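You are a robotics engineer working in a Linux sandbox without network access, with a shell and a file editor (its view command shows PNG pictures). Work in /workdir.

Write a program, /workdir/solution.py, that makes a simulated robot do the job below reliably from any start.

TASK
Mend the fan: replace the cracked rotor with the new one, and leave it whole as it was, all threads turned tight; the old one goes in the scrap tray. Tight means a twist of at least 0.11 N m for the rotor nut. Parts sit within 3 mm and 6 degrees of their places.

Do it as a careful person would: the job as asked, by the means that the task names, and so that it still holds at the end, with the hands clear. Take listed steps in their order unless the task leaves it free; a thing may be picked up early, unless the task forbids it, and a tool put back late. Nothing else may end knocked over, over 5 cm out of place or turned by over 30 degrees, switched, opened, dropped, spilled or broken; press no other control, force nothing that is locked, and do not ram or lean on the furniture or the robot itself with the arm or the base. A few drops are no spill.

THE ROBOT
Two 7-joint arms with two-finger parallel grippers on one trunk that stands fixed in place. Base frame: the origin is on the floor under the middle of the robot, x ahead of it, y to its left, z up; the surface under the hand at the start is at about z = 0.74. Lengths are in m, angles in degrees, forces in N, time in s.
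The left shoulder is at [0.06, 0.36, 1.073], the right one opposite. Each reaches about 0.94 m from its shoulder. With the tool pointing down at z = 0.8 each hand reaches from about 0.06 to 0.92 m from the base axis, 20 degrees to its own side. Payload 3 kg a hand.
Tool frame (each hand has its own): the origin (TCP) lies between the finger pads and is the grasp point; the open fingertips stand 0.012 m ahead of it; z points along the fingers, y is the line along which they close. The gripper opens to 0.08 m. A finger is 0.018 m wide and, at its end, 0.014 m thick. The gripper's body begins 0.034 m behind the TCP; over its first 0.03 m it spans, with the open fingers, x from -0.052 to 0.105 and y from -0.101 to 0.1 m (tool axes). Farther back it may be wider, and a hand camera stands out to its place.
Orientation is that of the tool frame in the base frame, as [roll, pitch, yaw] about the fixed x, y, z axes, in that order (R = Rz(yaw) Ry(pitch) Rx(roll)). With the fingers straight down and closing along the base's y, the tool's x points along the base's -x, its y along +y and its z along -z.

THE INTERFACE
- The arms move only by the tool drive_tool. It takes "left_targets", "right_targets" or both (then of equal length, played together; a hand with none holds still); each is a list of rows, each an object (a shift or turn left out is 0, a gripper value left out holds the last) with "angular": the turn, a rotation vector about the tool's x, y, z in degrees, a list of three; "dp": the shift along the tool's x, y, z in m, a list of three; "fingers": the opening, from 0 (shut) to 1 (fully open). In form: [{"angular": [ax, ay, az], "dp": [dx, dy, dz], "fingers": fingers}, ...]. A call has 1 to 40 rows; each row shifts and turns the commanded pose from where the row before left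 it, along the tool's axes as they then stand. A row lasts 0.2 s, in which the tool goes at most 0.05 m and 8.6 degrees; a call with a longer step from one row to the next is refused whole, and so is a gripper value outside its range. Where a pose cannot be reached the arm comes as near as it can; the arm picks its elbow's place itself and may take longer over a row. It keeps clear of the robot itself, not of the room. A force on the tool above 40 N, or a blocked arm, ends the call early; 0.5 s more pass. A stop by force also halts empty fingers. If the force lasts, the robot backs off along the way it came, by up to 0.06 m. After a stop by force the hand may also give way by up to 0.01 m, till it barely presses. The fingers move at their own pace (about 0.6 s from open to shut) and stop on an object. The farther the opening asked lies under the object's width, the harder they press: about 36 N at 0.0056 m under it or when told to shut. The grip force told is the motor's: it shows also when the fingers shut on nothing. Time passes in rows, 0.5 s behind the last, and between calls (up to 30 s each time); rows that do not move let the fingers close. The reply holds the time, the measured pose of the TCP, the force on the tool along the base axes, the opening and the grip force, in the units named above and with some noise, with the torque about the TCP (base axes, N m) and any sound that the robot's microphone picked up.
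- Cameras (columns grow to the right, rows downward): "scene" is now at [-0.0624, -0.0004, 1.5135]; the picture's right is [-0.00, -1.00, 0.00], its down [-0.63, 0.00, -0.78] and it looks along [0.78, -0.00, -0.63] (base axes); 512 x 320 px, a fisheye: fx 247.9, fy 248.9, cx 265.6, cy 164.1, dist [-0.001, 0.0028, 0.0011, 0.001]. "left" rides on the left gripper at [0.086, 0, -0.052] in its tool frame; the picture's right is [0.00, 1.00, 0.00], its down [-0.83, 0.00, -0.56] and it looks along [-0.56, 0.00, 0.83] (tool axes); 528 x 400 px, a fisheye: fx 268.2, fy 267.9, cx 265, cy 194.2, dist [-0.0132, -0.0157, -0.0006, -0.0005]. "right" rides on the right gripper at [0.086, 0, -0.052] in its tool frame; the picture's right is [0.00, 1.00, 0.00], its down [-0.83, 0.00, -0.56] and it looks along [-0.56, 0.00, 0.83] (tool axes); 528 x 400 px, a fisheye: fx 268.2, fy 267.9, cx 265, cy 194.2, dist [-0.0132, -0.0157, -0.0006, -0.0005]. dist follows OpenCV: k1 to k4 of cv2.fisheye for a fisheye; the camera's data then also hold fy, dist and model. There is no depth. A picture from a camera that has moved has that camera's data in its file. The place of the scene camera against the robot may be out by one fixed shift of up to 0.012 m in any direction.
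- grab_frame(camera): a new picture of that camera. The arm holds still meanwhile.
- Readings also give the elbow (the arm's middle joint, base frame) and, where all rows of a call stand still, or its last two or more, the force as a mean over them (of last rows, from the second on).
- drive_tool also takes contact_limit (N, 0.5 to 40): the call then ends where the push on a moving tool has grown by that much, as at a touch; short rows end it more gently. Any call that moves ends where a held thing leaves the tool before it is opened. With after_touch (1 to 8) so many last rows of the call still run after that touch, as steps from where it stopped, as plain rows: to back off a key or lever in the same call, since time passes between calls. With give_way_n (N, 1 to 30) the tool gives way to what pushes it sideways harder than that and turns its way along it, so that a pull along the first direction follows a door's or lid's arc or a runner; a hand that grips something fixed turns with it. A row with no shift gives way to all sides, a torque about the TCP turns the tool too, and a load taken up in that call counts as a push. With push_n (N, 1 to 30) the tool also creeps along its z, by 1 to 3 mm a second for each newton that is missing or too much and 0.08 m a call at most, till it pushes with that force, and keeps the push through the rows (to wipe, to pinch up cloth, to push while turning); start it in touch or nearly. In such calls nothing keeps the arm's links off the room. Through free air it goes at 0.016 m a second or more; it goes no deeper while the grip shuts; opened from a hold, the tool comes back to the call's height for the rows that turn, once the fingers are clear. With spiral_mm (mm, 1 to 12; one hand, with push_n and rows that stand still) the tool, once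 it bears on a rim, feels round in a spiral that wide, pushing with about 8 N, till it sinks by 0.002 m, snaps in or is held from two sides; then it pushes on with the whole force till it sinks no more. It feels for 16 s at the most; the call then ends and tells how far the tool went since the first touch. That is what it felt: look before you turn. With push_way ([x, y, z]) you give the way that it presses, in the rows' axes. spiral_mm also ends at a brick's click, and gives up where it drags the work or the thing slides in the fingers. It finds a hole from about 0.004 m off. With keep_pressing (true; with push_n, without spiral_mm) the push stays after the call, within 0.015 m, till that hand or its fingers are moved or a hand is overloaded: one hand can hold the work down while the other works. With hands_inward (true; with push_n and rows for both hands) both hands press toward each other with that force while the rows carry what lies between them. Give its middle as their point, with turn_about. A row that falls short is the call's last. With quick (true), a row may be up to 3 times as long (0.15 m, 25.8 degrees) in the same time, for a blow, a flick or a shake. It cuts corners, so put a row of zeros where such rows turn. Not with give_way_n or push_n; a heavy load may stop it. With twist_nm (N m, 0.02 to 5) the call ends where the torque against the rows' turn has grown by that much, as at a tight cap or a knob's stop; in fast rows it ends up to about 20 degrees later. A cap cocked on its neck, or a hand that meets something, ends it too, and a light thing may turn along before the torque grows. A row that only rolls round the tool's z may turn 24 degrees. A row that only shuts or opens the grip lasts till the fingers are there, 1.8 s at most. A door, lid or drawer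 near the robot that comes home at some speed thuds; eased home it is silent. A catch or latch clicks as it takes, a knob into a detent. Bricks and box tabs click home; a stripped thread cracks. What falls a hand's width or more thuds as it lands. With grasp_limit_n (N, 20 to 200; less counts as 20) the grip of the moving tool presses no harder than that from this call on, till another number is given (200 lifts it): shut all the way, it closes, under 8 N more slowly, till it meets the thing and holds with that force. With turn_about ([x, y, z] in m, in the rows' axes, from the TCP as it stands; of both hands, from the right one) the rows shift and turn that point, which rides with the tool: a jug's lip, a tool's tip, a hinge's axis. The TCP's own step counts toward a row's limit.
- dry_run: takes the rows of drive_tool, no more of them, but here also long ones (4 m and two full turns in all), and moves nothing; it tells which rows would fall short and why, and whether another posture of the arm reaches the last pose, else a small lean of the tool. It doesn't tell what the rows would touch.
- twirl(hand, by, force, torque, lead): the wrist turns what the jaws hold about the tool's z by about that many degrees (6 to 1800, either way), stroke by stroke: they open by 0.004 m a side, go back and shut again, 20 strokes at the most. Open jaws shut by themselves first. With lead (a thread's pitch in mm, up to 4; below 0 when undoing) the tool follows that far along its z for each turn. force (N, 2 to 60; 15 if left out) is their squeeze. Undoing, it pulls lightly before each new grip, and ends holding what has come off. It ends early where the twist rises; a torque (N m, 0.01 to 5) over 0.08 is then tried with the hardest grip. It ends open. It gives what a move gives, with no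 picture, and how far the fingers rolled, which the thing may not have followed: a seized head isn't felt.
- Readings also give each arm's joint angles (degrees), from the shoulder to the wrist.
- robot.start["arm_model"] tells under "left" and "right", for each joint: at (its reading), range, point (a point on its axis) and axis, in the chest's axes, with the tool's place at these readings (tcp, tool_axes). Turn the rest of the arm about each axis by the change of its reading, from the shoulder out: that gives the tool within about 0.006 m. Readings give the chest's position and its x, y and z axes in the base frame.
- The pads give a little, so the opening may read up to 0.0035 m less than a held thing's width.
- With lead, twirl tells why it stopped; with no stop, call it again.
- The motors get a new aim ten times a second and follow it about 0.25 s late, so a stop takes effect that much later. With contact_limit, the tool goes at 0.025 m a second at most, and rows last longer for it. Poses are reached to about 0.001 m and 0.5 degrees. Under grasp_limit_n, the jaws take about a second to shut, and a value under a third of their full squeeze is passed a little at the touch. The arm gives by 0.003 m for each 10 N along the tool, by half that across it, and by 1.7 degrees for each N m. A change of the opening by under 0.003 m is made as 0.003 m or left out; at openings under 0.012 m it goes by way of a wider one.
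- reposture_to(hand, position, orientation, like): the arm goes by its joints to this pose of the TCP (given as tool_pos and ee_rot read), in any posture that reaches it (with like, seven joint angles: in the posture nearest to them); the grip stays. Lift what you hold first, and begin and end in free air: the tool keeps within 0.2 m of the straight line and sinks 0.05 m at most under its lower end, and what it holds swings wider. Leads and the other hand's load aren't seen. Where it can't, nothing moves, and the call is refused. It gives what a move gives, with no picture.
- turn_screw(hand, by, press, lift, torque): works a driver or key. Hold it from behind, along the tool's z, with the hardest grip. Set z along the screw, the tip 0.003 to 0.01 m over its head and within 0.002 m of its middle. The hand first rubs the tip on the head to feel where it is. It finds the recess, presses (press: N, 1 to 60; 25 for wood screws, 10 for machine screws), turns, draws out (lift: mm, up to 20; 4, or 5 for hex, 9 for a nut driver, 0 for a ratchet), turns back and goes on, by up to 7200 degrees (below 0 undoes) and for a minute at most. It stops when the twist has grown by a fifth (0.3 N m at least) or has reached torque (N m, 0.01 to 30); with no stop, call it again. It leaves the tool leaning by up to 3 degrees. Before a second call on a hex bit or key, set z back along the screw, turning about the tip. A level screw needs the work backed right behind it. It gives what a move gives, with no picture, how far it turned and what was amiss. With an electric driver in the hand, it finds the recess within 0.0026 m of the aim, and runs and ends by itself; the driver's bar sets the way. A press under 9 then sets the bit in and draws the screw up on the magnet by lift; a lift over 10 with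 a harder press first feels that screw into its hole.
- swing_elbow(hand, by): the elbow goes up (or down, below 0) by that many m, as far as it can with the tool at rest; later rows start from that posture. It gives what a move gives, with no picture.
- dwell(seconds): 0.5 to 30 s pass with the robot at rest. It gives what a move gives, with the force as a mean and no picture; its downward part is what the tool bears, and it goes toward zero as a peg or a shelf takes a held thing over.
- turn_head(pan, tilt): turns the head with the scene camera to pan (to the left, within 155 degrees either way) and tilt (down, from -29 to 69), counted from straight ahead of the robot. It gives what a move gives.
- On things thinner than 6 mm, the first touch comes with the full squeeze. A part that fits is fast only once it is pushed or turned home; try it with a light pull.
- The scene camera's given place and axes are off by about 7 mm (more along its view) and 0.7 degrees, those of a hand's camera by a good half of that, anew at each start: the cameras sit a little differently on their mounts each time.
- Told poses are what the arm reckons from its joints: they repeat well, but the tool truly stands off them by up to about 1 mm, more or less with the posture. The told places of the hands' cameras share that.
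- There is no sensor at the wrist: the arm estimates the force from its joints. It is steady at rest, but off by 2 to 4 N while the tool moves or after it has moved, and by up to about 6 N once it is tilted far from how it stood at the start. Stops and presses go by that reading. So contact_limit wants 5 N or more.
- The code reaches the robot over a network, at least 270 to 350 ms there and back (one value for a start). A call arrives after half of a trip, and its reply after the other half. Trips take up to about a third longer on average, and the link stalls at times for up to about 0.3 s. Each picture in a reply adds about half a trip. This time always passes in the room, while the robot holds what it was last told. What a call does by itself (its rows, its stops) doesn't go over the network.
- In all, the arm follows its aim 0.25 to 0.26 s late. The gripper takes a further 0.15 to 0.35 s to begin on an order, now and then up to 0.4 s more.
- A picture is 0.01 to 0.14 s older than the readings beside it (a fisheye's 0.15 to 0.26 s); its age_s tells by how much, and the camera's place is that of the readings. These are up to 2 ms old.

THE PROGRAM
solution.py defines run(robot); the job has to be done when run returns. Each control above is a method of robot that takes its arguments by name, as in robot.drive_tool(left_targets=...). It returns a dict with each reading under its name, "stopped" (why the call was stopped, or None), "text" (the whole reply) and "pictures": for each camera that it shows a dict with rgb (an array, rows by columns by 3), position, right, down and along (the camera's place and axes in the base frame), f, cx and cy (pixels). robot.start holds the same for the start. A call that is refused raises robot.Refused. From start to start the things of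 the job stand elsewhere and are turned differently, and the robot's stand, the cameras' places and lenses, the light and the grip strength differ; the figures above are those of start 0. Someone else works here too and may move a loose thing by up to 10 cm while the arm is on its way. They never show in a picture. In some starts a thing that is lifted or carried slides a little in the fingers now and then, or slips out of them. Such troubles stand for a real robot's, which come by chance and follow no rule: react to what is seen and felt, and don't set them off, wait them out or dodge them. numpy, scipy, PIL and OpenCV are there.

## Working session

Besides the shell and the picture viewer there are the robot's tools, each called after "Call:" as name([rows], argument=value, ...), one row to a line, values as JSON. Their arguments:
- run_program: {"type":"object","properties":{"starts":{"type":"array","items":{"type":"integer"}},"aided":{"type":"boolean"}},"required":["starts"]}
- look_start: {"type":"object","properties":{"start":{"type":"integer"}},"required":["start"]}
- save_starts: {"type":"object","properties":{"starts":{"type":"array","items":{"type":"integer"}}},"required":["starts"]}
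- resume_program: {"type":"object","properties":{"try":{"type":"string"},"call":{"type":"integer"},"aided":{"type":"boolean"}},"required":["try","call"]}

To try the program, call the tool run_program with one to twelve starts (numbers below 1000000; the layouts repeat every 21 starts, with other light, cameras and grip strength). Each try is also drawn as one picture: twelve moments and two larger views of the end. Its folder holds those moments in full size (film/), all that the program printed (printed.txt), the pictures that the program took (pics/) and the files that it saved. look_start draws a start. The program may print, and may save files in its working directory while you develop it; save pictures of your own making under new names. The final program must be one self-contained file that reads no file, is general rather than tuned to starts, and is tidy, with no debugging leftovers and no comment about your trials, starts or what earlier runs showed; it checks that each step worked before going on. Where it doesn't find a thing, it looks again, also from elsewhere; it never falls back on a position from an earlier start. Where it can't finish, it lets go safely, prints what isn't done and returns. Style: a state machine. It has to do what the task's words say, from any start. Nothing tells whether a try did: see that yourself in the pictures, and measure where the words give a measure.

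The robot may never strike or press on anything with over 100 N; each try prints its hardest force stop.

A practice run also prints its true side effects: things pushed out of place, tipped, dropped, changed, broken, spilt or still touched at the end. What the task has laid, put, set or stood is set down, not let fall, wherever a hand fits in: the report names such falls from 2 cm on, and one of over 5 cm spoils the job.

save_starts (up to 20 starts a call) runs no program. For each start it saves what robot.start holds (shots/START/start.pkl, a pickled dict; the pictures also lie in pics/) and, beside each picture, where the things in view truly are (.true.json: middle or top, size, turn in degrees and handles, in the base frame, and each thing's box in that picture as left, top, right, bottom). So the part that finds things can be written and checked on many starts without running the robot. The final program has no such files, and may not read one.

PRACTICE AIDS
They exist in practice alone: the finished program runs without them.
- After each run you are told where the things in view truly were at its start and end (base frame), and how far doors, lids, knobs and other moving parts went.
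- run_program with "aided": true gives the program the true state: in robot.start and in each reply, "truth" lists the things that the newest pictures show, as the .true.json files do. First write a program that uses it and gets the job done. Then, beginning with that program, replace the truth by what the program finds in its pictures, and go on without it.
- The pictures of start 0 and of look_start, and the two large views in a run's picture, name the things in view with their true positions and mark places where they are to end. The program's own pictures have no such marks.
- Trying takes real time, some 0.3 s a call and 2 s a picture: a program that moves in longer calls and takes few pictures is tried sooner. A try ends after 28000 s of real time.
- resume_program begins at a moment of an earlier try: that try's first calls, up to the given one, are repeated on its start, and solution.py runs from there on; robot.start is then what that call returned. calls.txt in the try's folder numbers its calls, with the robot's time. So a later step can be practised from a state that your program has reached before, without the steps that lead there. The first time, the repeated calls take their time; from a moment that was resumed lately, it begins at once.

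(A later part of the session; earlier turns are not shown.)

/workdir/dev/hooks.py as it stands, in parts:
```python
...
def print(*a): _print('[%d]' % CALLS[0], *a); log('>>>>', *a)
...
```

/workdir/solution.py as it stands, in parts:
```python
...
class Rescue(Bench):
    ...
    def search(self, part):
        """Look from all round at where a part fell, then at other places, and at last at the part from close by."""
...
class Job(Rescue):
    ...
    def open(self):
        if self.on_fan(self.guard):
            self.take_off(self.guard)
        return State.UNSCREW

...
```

Call:
run_program(starts=[181,182,183,184,185,186,187,188,189,191,201,216])

```text
start 181: the program ran to its end; ended at 1183 s after 376 calls; force stops 0; side effects: none; picture: runs/047_start181/film.png
truly, at the start (base frame, m): new rotor middle [0.745, 0.056, 0.754], turned -79.0 degrees; front fan guard middle [0.749, 0.25, 0.901], turned -90.0 degrees; rotor nut middle [0.76, 0.25, 0.891], turned -90.0 degrees; guard clip middle [0.661, 0.25, 0.89], turned -90.0 degrees; guard clip middle [0.81, 0.164, 0.89], turned -90.0 degrees; guard clip middle [0.81, 0.336, 0.89], turned -90.0 degrees; cracked rotor middle [0.76, 0.243, 0.866], turned -90.0 degrees; scrap tray top [0.855, -0.15, 0.744], turned -90.0 degrees; little desk fan middle [0.749, 0.25, 0.816], turned -90.0 degrees
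truly, at the end (base frame, m): new rotor middle [0.758, 0.243, 0.866], turned -92.0 degrees; front fan guard middle [0.747, 0.251, 0.901], turned -94.0 degrees; rotor nut middle [0.759, 0.25, 0.891], turned 150.0 degrees; guard clip middle [0.66, 0.257, 0.89], turned -63.0 degrees; guard clip middle [0.802, 0.161, 0.89], turned -75.0 degrees; guard clip middle [0.814, 0.333, 0.89], turned -113.0 degrees; cracked rotor middle [0.857, -0.157, 0.758], turned -60.0 degrees; scrap tray top [0.855, -0.15, 0.744], turned -90.0 degrees; little desk fan middle [0.748, 0.251, 0.816], turned -94.0 degrees
The fan is mended and the cracked rotor is in the tray.

start 182: the program ran to its end; ended at 1184 s after 354 calls; force stops 0; side effects: none; picture: runs/047_start182/film.png
truly, at the start (base frame, m): new rotor middle [0.707, -0.008, 0.754], turned -20.0 degrees; front fan guard middle [0.699, 0.2, 0.901], turned -90.0 degrees; rotor nut middle [0.71, 0.2, 0.891], turned -90.0 degrees; guard clip middle [0.611, 0.2, 0.89], turned -90.0 degrees; guard clip middle [0.76, 0.114, 0.89], turned -90.0 degrees; guard clip middle [0.76, 0.286, 0.89], turned -90.0 degrees; cracked rotor middle [0.71, 0.193, 0.866], turned -90.0 degrees; scrap tray top [0.805, -0.2, 0.744], turned -90.0 degrees; little desk fan middle [0.699, 0.2, 0.816], turned -90.0 degrees; scrap tray middle [0.805, -0.2, 0.752], turned -90.0 degrees
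truly, at the end (base frame, m): new rotor middle [0.715, 0.201, 0.866], turned 30.0 degrees; front fan guard middle [0.697, 0.199, 0.901], turned -91.0 degrees; rotor nut middle [0.708, 0.198, 0.891], turned -178.0 degrees; guard clip middle [0.609, 0.199, 0.89], turned -66.0 degrees; guard clip middle [0.757, 0.111, 0.89], turned 94.0 degrees; guard clip middle [0.759, 0.283, 0.89], turned 63.0 degrees; cracked rotor middle [0.799, -0.202, 0.758], turned -165.0 degrees; scrap tray top [0.805, -0.2, 0.744], turned -90.0 degrees; little desk fan middle [0.698, 0.198, 0.816], turned -91.0 degrees
The fan is mended and the cracked rotor is in the tray.

start 183: the program ran to its end; ended at 1190 s after 356 calls; force stops 0; side effects: none; picture: runs/047_start183/film.png
truly, at the start (base frame, m): new rotor middle [0.716, -0.016, 0.754], turned 98.0 degrees; front fan guard middle [0.749, 0.2, 0.901], turned -90.0 degrees; rotor nut middle [0.76, 0.2, 0.891], turned -90.0 degrees; guard clip middle [0.661, 0.2, 0.89], turned -90.0 degrees; guard clip middle [0.81, 0.114, 0.89], turned -90.0 degrees; guard clip middle [0.81, 0.286, 0.89], turned -90.0 degrees; cracked rotor middle [0.76, 0.193, 0.866], turned -90.0 degrees; scrap tray top [0.855, -0.2, 0.744], turned -90.0 degrees; little desk fan middle [0.749, 0.2, 0.816], turned -90.0 degrees; scrap tray middle [0.855, -0.2, 0.752], turned -90.0 degrees
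truly, at the end (base frame, m): new rotor middle [0.751, 0.203, 0.866], turned 149.0 degrees; front fan guard middle [0.745, 0.2, 0.901], turned -92.0 degrees; rotor nut middle [0.757, 0.199, 0.891], turned -41.0 degrees; guard clip middle [0.658, 0.201, 0.89], turned -86.0 degrees; guard clip middle [0.805, 0.112, 0.89], turned -74.0 degrees; guard clip middle [0.808, 0.284, 0.89], turned 67.0 degrees; cracked rotor middle [0.856, -0.192, 0.758], turned 90.0 degrees; scrap tray top [0.855, -0.2, 0.744], turned -90.0 degrees; little desk fan middle [0.747, 0.199, 0.816], turned -91.0 degrees
The fan is mended and the cracked rotor is in the tray.

start 184: the program ran to its end; ended at 1124 s after 339 calls; force stops 0; side effects: none; picture: runs/047_start184/film.png
truly, at the start (base frame, m): new rotor middle [0.684, -0.057, 0.754], turned -40.0 degrees; front fan guard middle [0.699, 0.15, 0.901], turned -90.0 degrees; rotor nut middle [0.71, 0.15, 0.891], turned -90.0 degrees; guard clip middle [0.611, 0.15, 0.89], turned -90.0 degrees; guard clip middle [0.76, 0.064, 0.89], turned -90.0 degrees; guard clip middle [0.76, 0.236, 0.89], turned -90.0 degrees; cracked rotor middle [0.71, 0.143, 0.866], turned -90.0 degrees; scrap tray top [0.805, -0.25, 0.744], turned -90.0 degrees; scrap tray middle [0.805, -0.25, 0.752], turned -90.0 degrees; little desk fan middle [0.699, 0.15, 0.816], turned -90.0 degrees
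truly, at the end (base frame, m): new rotor middle [0.715, 0.159, 0.866], turned 25.0 degrees; front fan guard middle [0.697, 0.158, 0.901], turned -96.0 degrees; rotor nut middle [0.708, 0.156, 0.891], turned 162.0 degrees; guard clip middle [0.609, 0.166, 0.89], turned -89.0 degrees; guard clip middle [0.749, 0.066, 0.89], turned -77.0 degrees; guard clip middle [0.766, 0.236, 0.89], turned 72.0 degrees; cracked rotor middle [0.803, -0.259, 0.758], turned -105.0 degrees; scrap tray top [0.805, -0.25, 0.744], turned -90.0 degrees; little desk fan middle [0.698, 0.157, 0.816], turned -96.0 degrees
The fan is mended and the cracked rotor is in the tray.

start 185: the program ran to its end; ended at 1233 s after 369 calls; force stops 0; side effects: none; picture: runs/047_start185/film.png
truly, at the start (base frame, m): new rotor middle [0.716, -0.057, 0.754], turned -177.0 degrees; front fan guard middle [0.699, 0.15, 0.901], turned -90.0 degrees; rotor nut middle [0.71, 0.15, 0.891], turned -90.0 degrees; guard clip middle [0.611, 0.15, 0.89], turned -90.0 degrees; guard clip middle [0.76, 0.064, 0.89], turned -90.0 degrees; guard clip middle [0.76, 0.236, 0.89], turned -90.0 degrees; cracked rotor middle [0.71, 0.143, 0.866], turned -90.0 degrees; scrap tray top [0.805, -0.25, 0.744], turned -90.0 degrees
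truly, at the end (base frame, m): new rotor middle [0.707, 0.142, 0.866], turned -95.0 degrees; front fan guard middle [0.696, 0.15, 0.901], turned -96.0 degrees; rotor nut middle [0.707, 0.149, 0.891], turned 178.0 degrees; guard clip middle [0.609, 0.159, 0.89], turned -84.0 degrees; guard clip middle [0.749, 0.059, 0.89], turned -78.0 degrees; guard clip middle [0.765, 0.23, 0.89], turned 68.0 degrees; cracked rotor middle [0.805, -0.257, 0.758], turned -105.0 degrees; scrap tray top [0.805, -0.25, 0.744], turned -90.0 degrees; little desk fan middle [0.697, 0.15, 0.816], turned -95.0 degrees
While trying to lift the guard off: the guard slipped out of the fingers.
The fan is mended and the cracked rotor is in the tray.

start 186: the program ran to its end; ended at 1238 s after 387 calls; force stops 0; side effects: none; picture: runs/047_start186/film.png
truly, at the start (base frame, m): new rotor middle [0.816, -0.042, 0.754], turned 13.0 degrees; front fan guard middle [0.699, 0.15, 0.901], turned -90.0 degrees; rotor nut middle [0.71, 0.15, 0.891], turned -90.0 degrees; guard clip middle [0.611, 0.15, 0.89], turned -90.0 degrees; guard clip middle [0.76, 0.064, 0.89], turned -90.0 degrees; guard clip middle [0.76, 0.236, 0.89], turned -90.0 degrees; cracked rotor middle [0.71, 0.143, 0.866], turned -90.0 degrees; scrap tray top [0.805, -0.25, 0.744], turned -90.0 degrees; little desk fan middle [0.699, 0.15, 0.816], turned -90.0 degrees; scrap tray middle [0.805, -0.25, 0.752], turned -90.0 degrees
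truly, at the end (base frame, m): new rotor middle [0.707, 0.139, 0.866], turned -92.0 degrees; front fan guard middle [0.695, 0.147, 0.901], turned -92.0 degrees; rotor nut middle [0.708, 0.147, 0.891], turned 135.0 degrees; guard clip middle [0.609, 0.15, 0.89], turned -87.0 degrees; guard clip middle [0.754, 0.059, 0.89], turned -75.0 degrees; guard clip middle [0.76, 0.231, 0.89], turned -98.0 degrees; cracked rotor middle [0.803, -0.258, 0.758], turned -105.0 degrees; scrap tray top [0.805, -0.25, 0.744], turned -90.0 degrees; little desk fan middle [0.697, 0.147, 0.816], turned -92.0 degrees
While trying to put the new rotor on: the new rotor is no longer where it was.
The fan is mended and the cracked rotor is in the tray.

start 187: the program ran to its end; ended at 1137 s after 346 calls; force stops 0; side effects: none; picture: runs/047_start187/film.png
truly, at the start (base frame, m): new rotor middle [0.645, -0.037, 0.754], turned -91.0 degrees; front fan guard middle [0.699, 0.15, 0.901], turned -90.0 degrees; rotor nut middle [0.71, 0.15, 0.891], turned -90.0 degrees; guard clip middle [0.611, 0.15, 0.89], turned -90.0 degrees; guard clip middle [0.76, 0.064, 0.89], turned -90.0 degrees; guard clip middle [0.76, 0.236, 0.89], turned -90.0 degrees; cracked rotor middle [0.71, 0.143, 0.866], turned -90.0 degrees; scrap tray top [0.805, -0.25, 0.744], turned -90.0 degrees; little desk fan middle [0.699, 0.15, 0.816], turned -90.0 degrees; scrap tray middle [0.805, -0.25, 0.752], turned -90.0 degrees
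truly, at the end (base frame, m): new rotor middle [0.709, 0.141, 0.866], turned -92.0 degrees; front fan guard middle [0.698, 0.148, 0.901], turned -92.0 degrees; rotor nut middle [0.709, 0.148, 0.891], turned 168.0 degrees; guard clip middle [0.61, 0.151, 0.89], turned -86.0 degrees; guard clip middle [0.756, 0.061, 0.89], turned -74.0 degrees; guard clip middle [0.761, 0.233, 0.89], turned 56.0 degrees; cracked rotor middle [0.8, -0.257, 0.758], turned -105.0 degrees; scrap tray top [0.805, -0.25, 0.744], turned -90.0 degrees; little desk fan middle [0.698, 0.149, 0.816], turned -92.0 degrees
The fan is mended and the cracked rotor is in the tray.

start 188: the program ran to its end; ended at 1232 s after 370 calls; force stops 0; side effects: none; picture: runs/047_start188/film.png
truly, at the start (base frame, m): new rotor middle [0.78, -0.007, 0.754], turned -71.0 degrees; front fan guard middle [0.699, 0.2, 0.901], turned -90.0 degrees; rotor nut middle [0.71, 0.2, 0.891], turned -90.0 degrees; guard clip middle [0.611, 0.2, 0.89], turned -90.0 degrees; guard clip middle [0.76, 0.114, 0.89], turned -90.0 degrees; guard clip middle [0.76, 0.286, 0.89], turned -90.0 degrees; cracked rotor middle [0.71, 0.193, 0.866], turned -90.0 degrees; scrap tray top [0.805, -0.2, 0.744], turned -90.0 degrees; little desk fan middle [0.699, 0.2, 0.816], turned -90.0 degrees
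truly, at the end (base frame, m): new rotor middle [0.707, 0.195, 0.866], turned -93.0 degrees; front fan guard middle [0.696, 0.202, 0.901], turned -94.0 degrees; rotor nut middle [0.707, 0.202, 0.891], turned 4.0 degrees; guard clip middle [0.608, 0.209, 0.89], turned -69.0 degrees; guard clip middle [0.75, 0.113, 0.89], turned -73.0 degrees; guard clip middle [0.763, 0.284, 0.89], turned 49.0 degrees; cracked rotor middle [0.797, -0.203, 0.758], turned -165.0 degrees; scrap tray top [0.805, -0.2, 0.744], turned -90.0 degrees; little desk fan middle [0.697, 0.202, 0.816], turned -94.0 degrees
While trying to pull the clips off: the fingers did not get round a clip.
The fan is mended and the cracked rotor is in the tray.

start 189: the program ran to its end; ended at 1245 s after 379 calls; force stops 0; side effects: none; picture: runs/047_start189/film.png
truly, at the start (base frame, m): new rotor middle [0.751, -0.03, 0.754], turned 89.0 degrees; front fan guard middle [0.699, 0.15, 0.901], turned -90.0 degrees; rotor nut middle [0.71, 0.15, 0.891], turned -90.0 degrees; guard clip middle [0.611, 0.15, 0.89], turned -90.0 degrees; guard clip middle [0.76, 0.064, 0.89], turned -90.0 degrees; guard clip middle [0.76, 0.236, 0.89], turned -90.0 degrees; cracked rotor middle [0.71, 0.143, 0.866], turned -90.0 degrees; scrap tray top [0.805, -0.25, 0.744], turned -90.0 degrees; scrap tray middle [0.805, -0.25, 0.752], turned -90.0 degrees; little desk fan middle [0.699, 0.15, 0.816], turned -90.0 degrees
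truly, at the end (base frame, m): new rotor middle [0.714, 0.154, 0.866], turned 30.0 degrees; front fan guard middle [0.695, 0.151, 0.901], turned -91.0 degrees; rotor nut middle [0.708, 0.151, 0.891], turned 169.0 degrees; guard clip middle [0.609, 0.152, 0.89], turned -85.0 degrees; guard clip middle [0.756, 0.064, 0.89], turned -73.0 degrees; guard clip middle [0.758, 0.236, 0.89], turned 56.0 degrees; cracked rotor middle [0.802, -0.258, 0.758], turned -105.0 degrees; scrap tray top [0.805, -0.25, 0.744], turned -90.0 degrees; little desk fan middle [0.697, 0.151, 0.816], turned -91.0 degrees
While trying to pull the clips off: the clip slipped out of the fingers.
The fan is mended and the cracked rotor is in the tray.

start 191: the program ran to its end; ended at 1187 s after 366 calls; force stops 0; side effects: none; picture: runs/047_start191/film.png
truly, at the start (base frame, m): new rotor middle [0.755, -0.098, 0.754], turned 177.0 degrees; front fan guard middle [0.699, 0.1, 0.901], turned -90.0 degrees; rotor nut middle [0.71, 0.1, 0.891], turned -90.0 degrees; guard clip middle [0.611, 0.1, 0.89], turned -90.0 degrees; guard clip middle [0.76, 0.014, 0.89], turned -90.0 degrees; guard clip middle [0.76, 0.186, 0.89], turned -90.0 degrees; cracked rotor middle [0.71, 0.093, 0.866], turned -90.0 degrees; scrap tray top [0.805, -0.3, 0.744], turned -90.0 degrees; little desk fan middle [0.699, 0.1, 0.816], turned -90.0 degrees
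truly, at the end (base frame, m): new rotor middle [0.703, 0.104, 0.866], turned 146.0 degrees; front fan guard middle [0.698, 0.102, 0.901], turned -95.0 degrees; rotor nut middle [0.709, 0.101, 0.891], turned -179.0 degrees; guard clip middle [0.611, 0.109, 0.89], turned -89.0 degrees; guard clip middle [0.751, 0.011, 0.89], turned -78.0 degrees; guard clip middle [0.766, 0.182, 0.89], turned 34.0 degrees; cracked rotor middle [0.803, -0.307, 0.758], turned -119.0 degrees; scrap tray top [0.805, -0.3, 0.744], turned -90.0 degrees; scrap tray middle [0.805, -0.3, 0.752], turned -90.0 degrees
The fan is mended and the cracked rotor is in the tray.

start 201: the program ran to its end; ended at 1211 s after 370 calls; force stops 0; side effects: none; picture: runs/047_start201/film.png
truly, at the start (base frame, m): new rotor middle [0.765, -0.092, 0.754], turned -2.0 degrees; front fan guard middle [0.699, 0.1, 0.901], turned -90.0 degrees; rotor nut middle [0.71, 0.1, 0.891], turned -90.0 degrees; guard clip middle [0.611, 0.1, 0.89], turned -90.0 degrees; guard clip middle [0.76, 0.014, 0.89], turned -90.0 degrees; guard clip middle [0.76, 0.186, 0.89], turned -90.0 degrees; cracked rotor middle [0.71, 0.093, 0.866], turned -90.0 degrees; scrap tray top [0.805, -0.3, 0.744], turned -90.0 degrees; little desk fan middle [0.699, 0.1, 0.816], turned -90.0 degrees; scrap tray middle [0.805, -0.3, 0.752], turned -90.0 degrees
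truly, at the end (base frame, m): new rotor middle [0.709, 0.093, 0.866], turned -90.0 degrees; front fan guard middle [0.699, 0.1, 0.901], turned -90.0 degrees; rotor nut middle [0.709, 0.1, 0.891], turned 172.0 degrees; guard clip middle [0.61, 0.1, 0.89], turned 92.0 degrees; guard clip middle [0.758, 0.014, 0.89], turned -73.0 degrees; guard clip middle [0.759, 0.185, 0.89], turned -79.0 degrees; cracked rotor middle [0.803, -0.308, 0.758], turned -119.0 degrees; scrap tray top [0.805, -0.3, 0.744], turned -90.0 degrees; scrap tray middle [0.805, -0.3, 0.752], turned -90.0 degrees
The fan is mended and the cracked rotor is in the tray.

start 216: the program ran to its end; ended at 1190 s after 351 calls; force stops 0; side effects: none; picture: runs/047_start216/film.png
truly, at the start (base frame, m): new rotor middle [0.695, -0.092, 0.754], turned 88.0 degrees; front fan guard middle [0.749, 0.1, 0.901], turned -90.0 degrees; rotor nut middle [0.76, 0.1, 0.891], turned -90.0 degrees; guard clip middle [0.661, 0.1, 0.89], turned -90.0 degrees; guard clip middle [0.81, 0.014, 0.89], turned -90.0 degrees; guard clip middle [0.81, 0.186, 0.89], turned -90.0 degrees; cracked rotor middle [0.76, 0.093, 0.866], turned -90.0 degrees; scrap tray top [0.855, -0.3, 0.744], turned -90.0 degrees; little desk fan middle [0.749, 0.1, 0.816], turned -90.0 degrees
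truly, at the end (base frame, m): new rotor middle [0.764, 0.101, 0.866], turned 33.0 degrees; front fan guard middle [0.747, 0.096, 0.901], turned -86.0 degrees; rotor nut middle [0.758, 0.097, 0.891], turned -24.0 degrees; guard clip middle [0.659, 0.091, 0.89], turned -84.0 degrees; guard clip middle [0.813, 0.015, 0.89], turned -38.0 degrees; guard clip middle [0.802, 0.186, 0.89], turned -71.0 degrees; cracked rotor middle [0.851, -0.308, 0.758], turned -120.0 degrees; scrap tray top [0.855, -0.3, 0.744], turned -90.0 degrees
The fan is mended and the cracked rotor is in the tray.
```

```bash
cd /workdir && md5sum solution.py runs/047_start181/solution.py; ls runs/047_start189/film; python3 - <<'E'
import glob,re,numpy as np,cv2
for f in sorted(glob.glob('runs/044*/log.txt')):
    m=[float(re.search(r'Mz (\S+)',l).group(1)) for l in open(f) if 'tighten' in l and 'Mz' in l][-10:]
    print(f[14:17], round(np.percentile(m[1:9],75)-(m[0]+m[9])/2,2), end=' | ')
print()
ims=[]
for f in sorted(glob.glob('runs/047*/')):
    p=sorted(glob.glob(f+'pics/*left*.png'))[-1]
    im=cv2.resize(cv2.imread(p),None,fx=0.75,fy=0.75,interpolation=cv2.INTER_AREA); cv2.putText(im,f[14:17],(2,16),0,0.6,(0,255,255),2); ims.append(im)
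cv2.imwrite('view/end047.png',np.vstack([np.hstack(ims[i:i+4]) for i in (0,4,8)]))
E
```

```text
1c2a3579160664daa5906d9df8d44eb8  solution.py
1c2a3579160664daa5906d9df8d44eb8  runs/047_start181/solution.py
00_0s.png
01_37s.png
02_82s.png
03_114s.png
04_155s.png
05_229s.png
06_295s.png
07_411s.png
08_629s.png
09_784s.png
10_1135s.png
11_1245s.png
171 0.54 | 172 0.32 | 173 0.39 | 174 0.41 | 175 0.18 | 176 0.3 | 177 0.43 | 178 0.29 | 179 0.34 | 190 0.36 | 195 0.31 | 211 0.34 | 
```

View /workdir/view/end047.png

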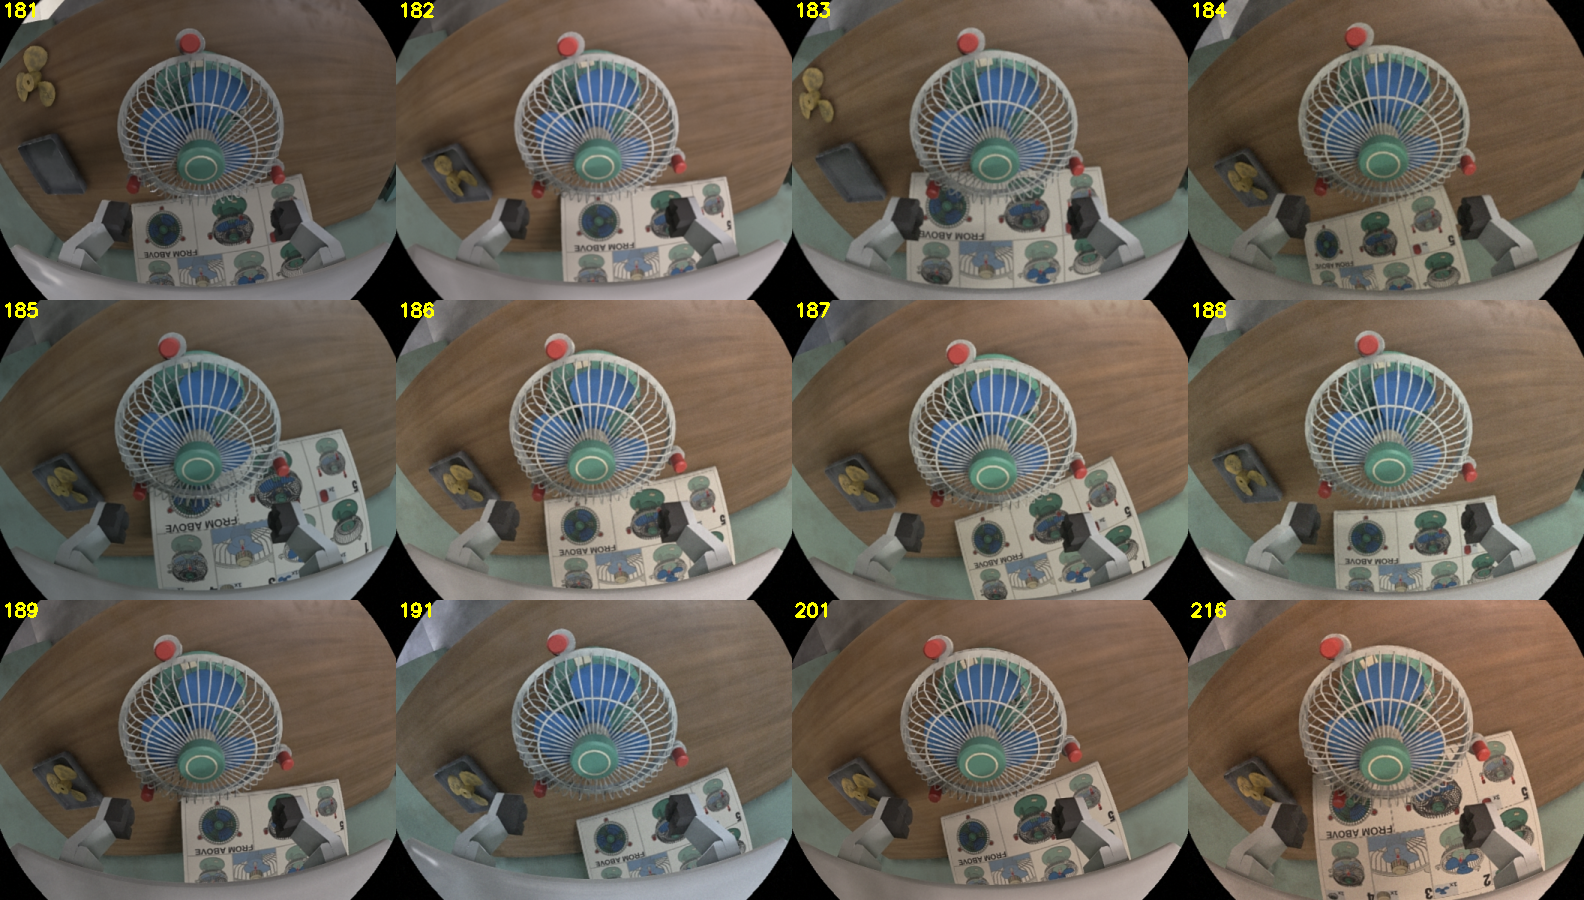

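View /workdir/runs/047_start189/film.png

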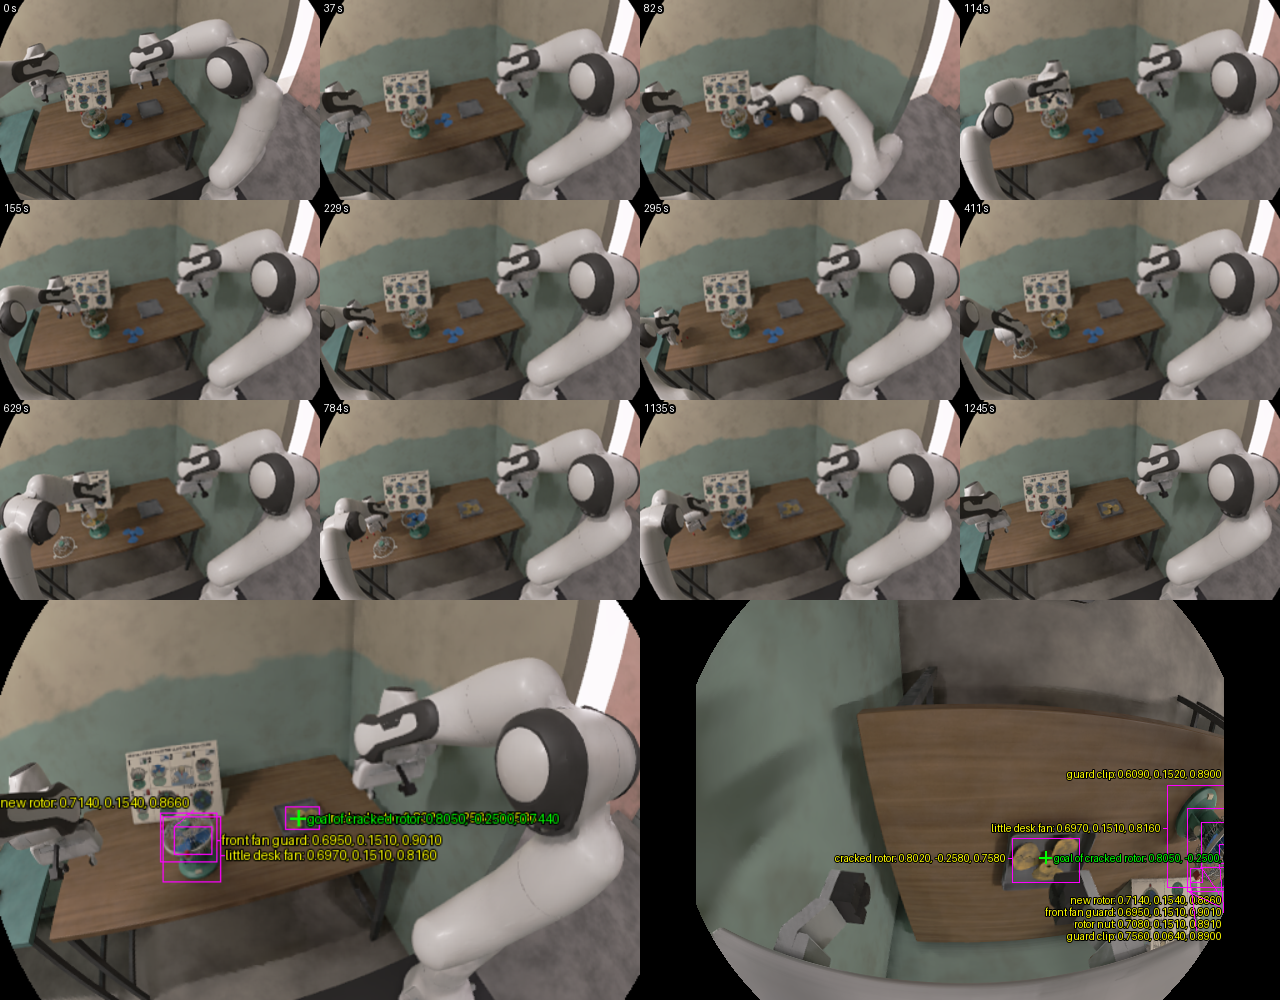

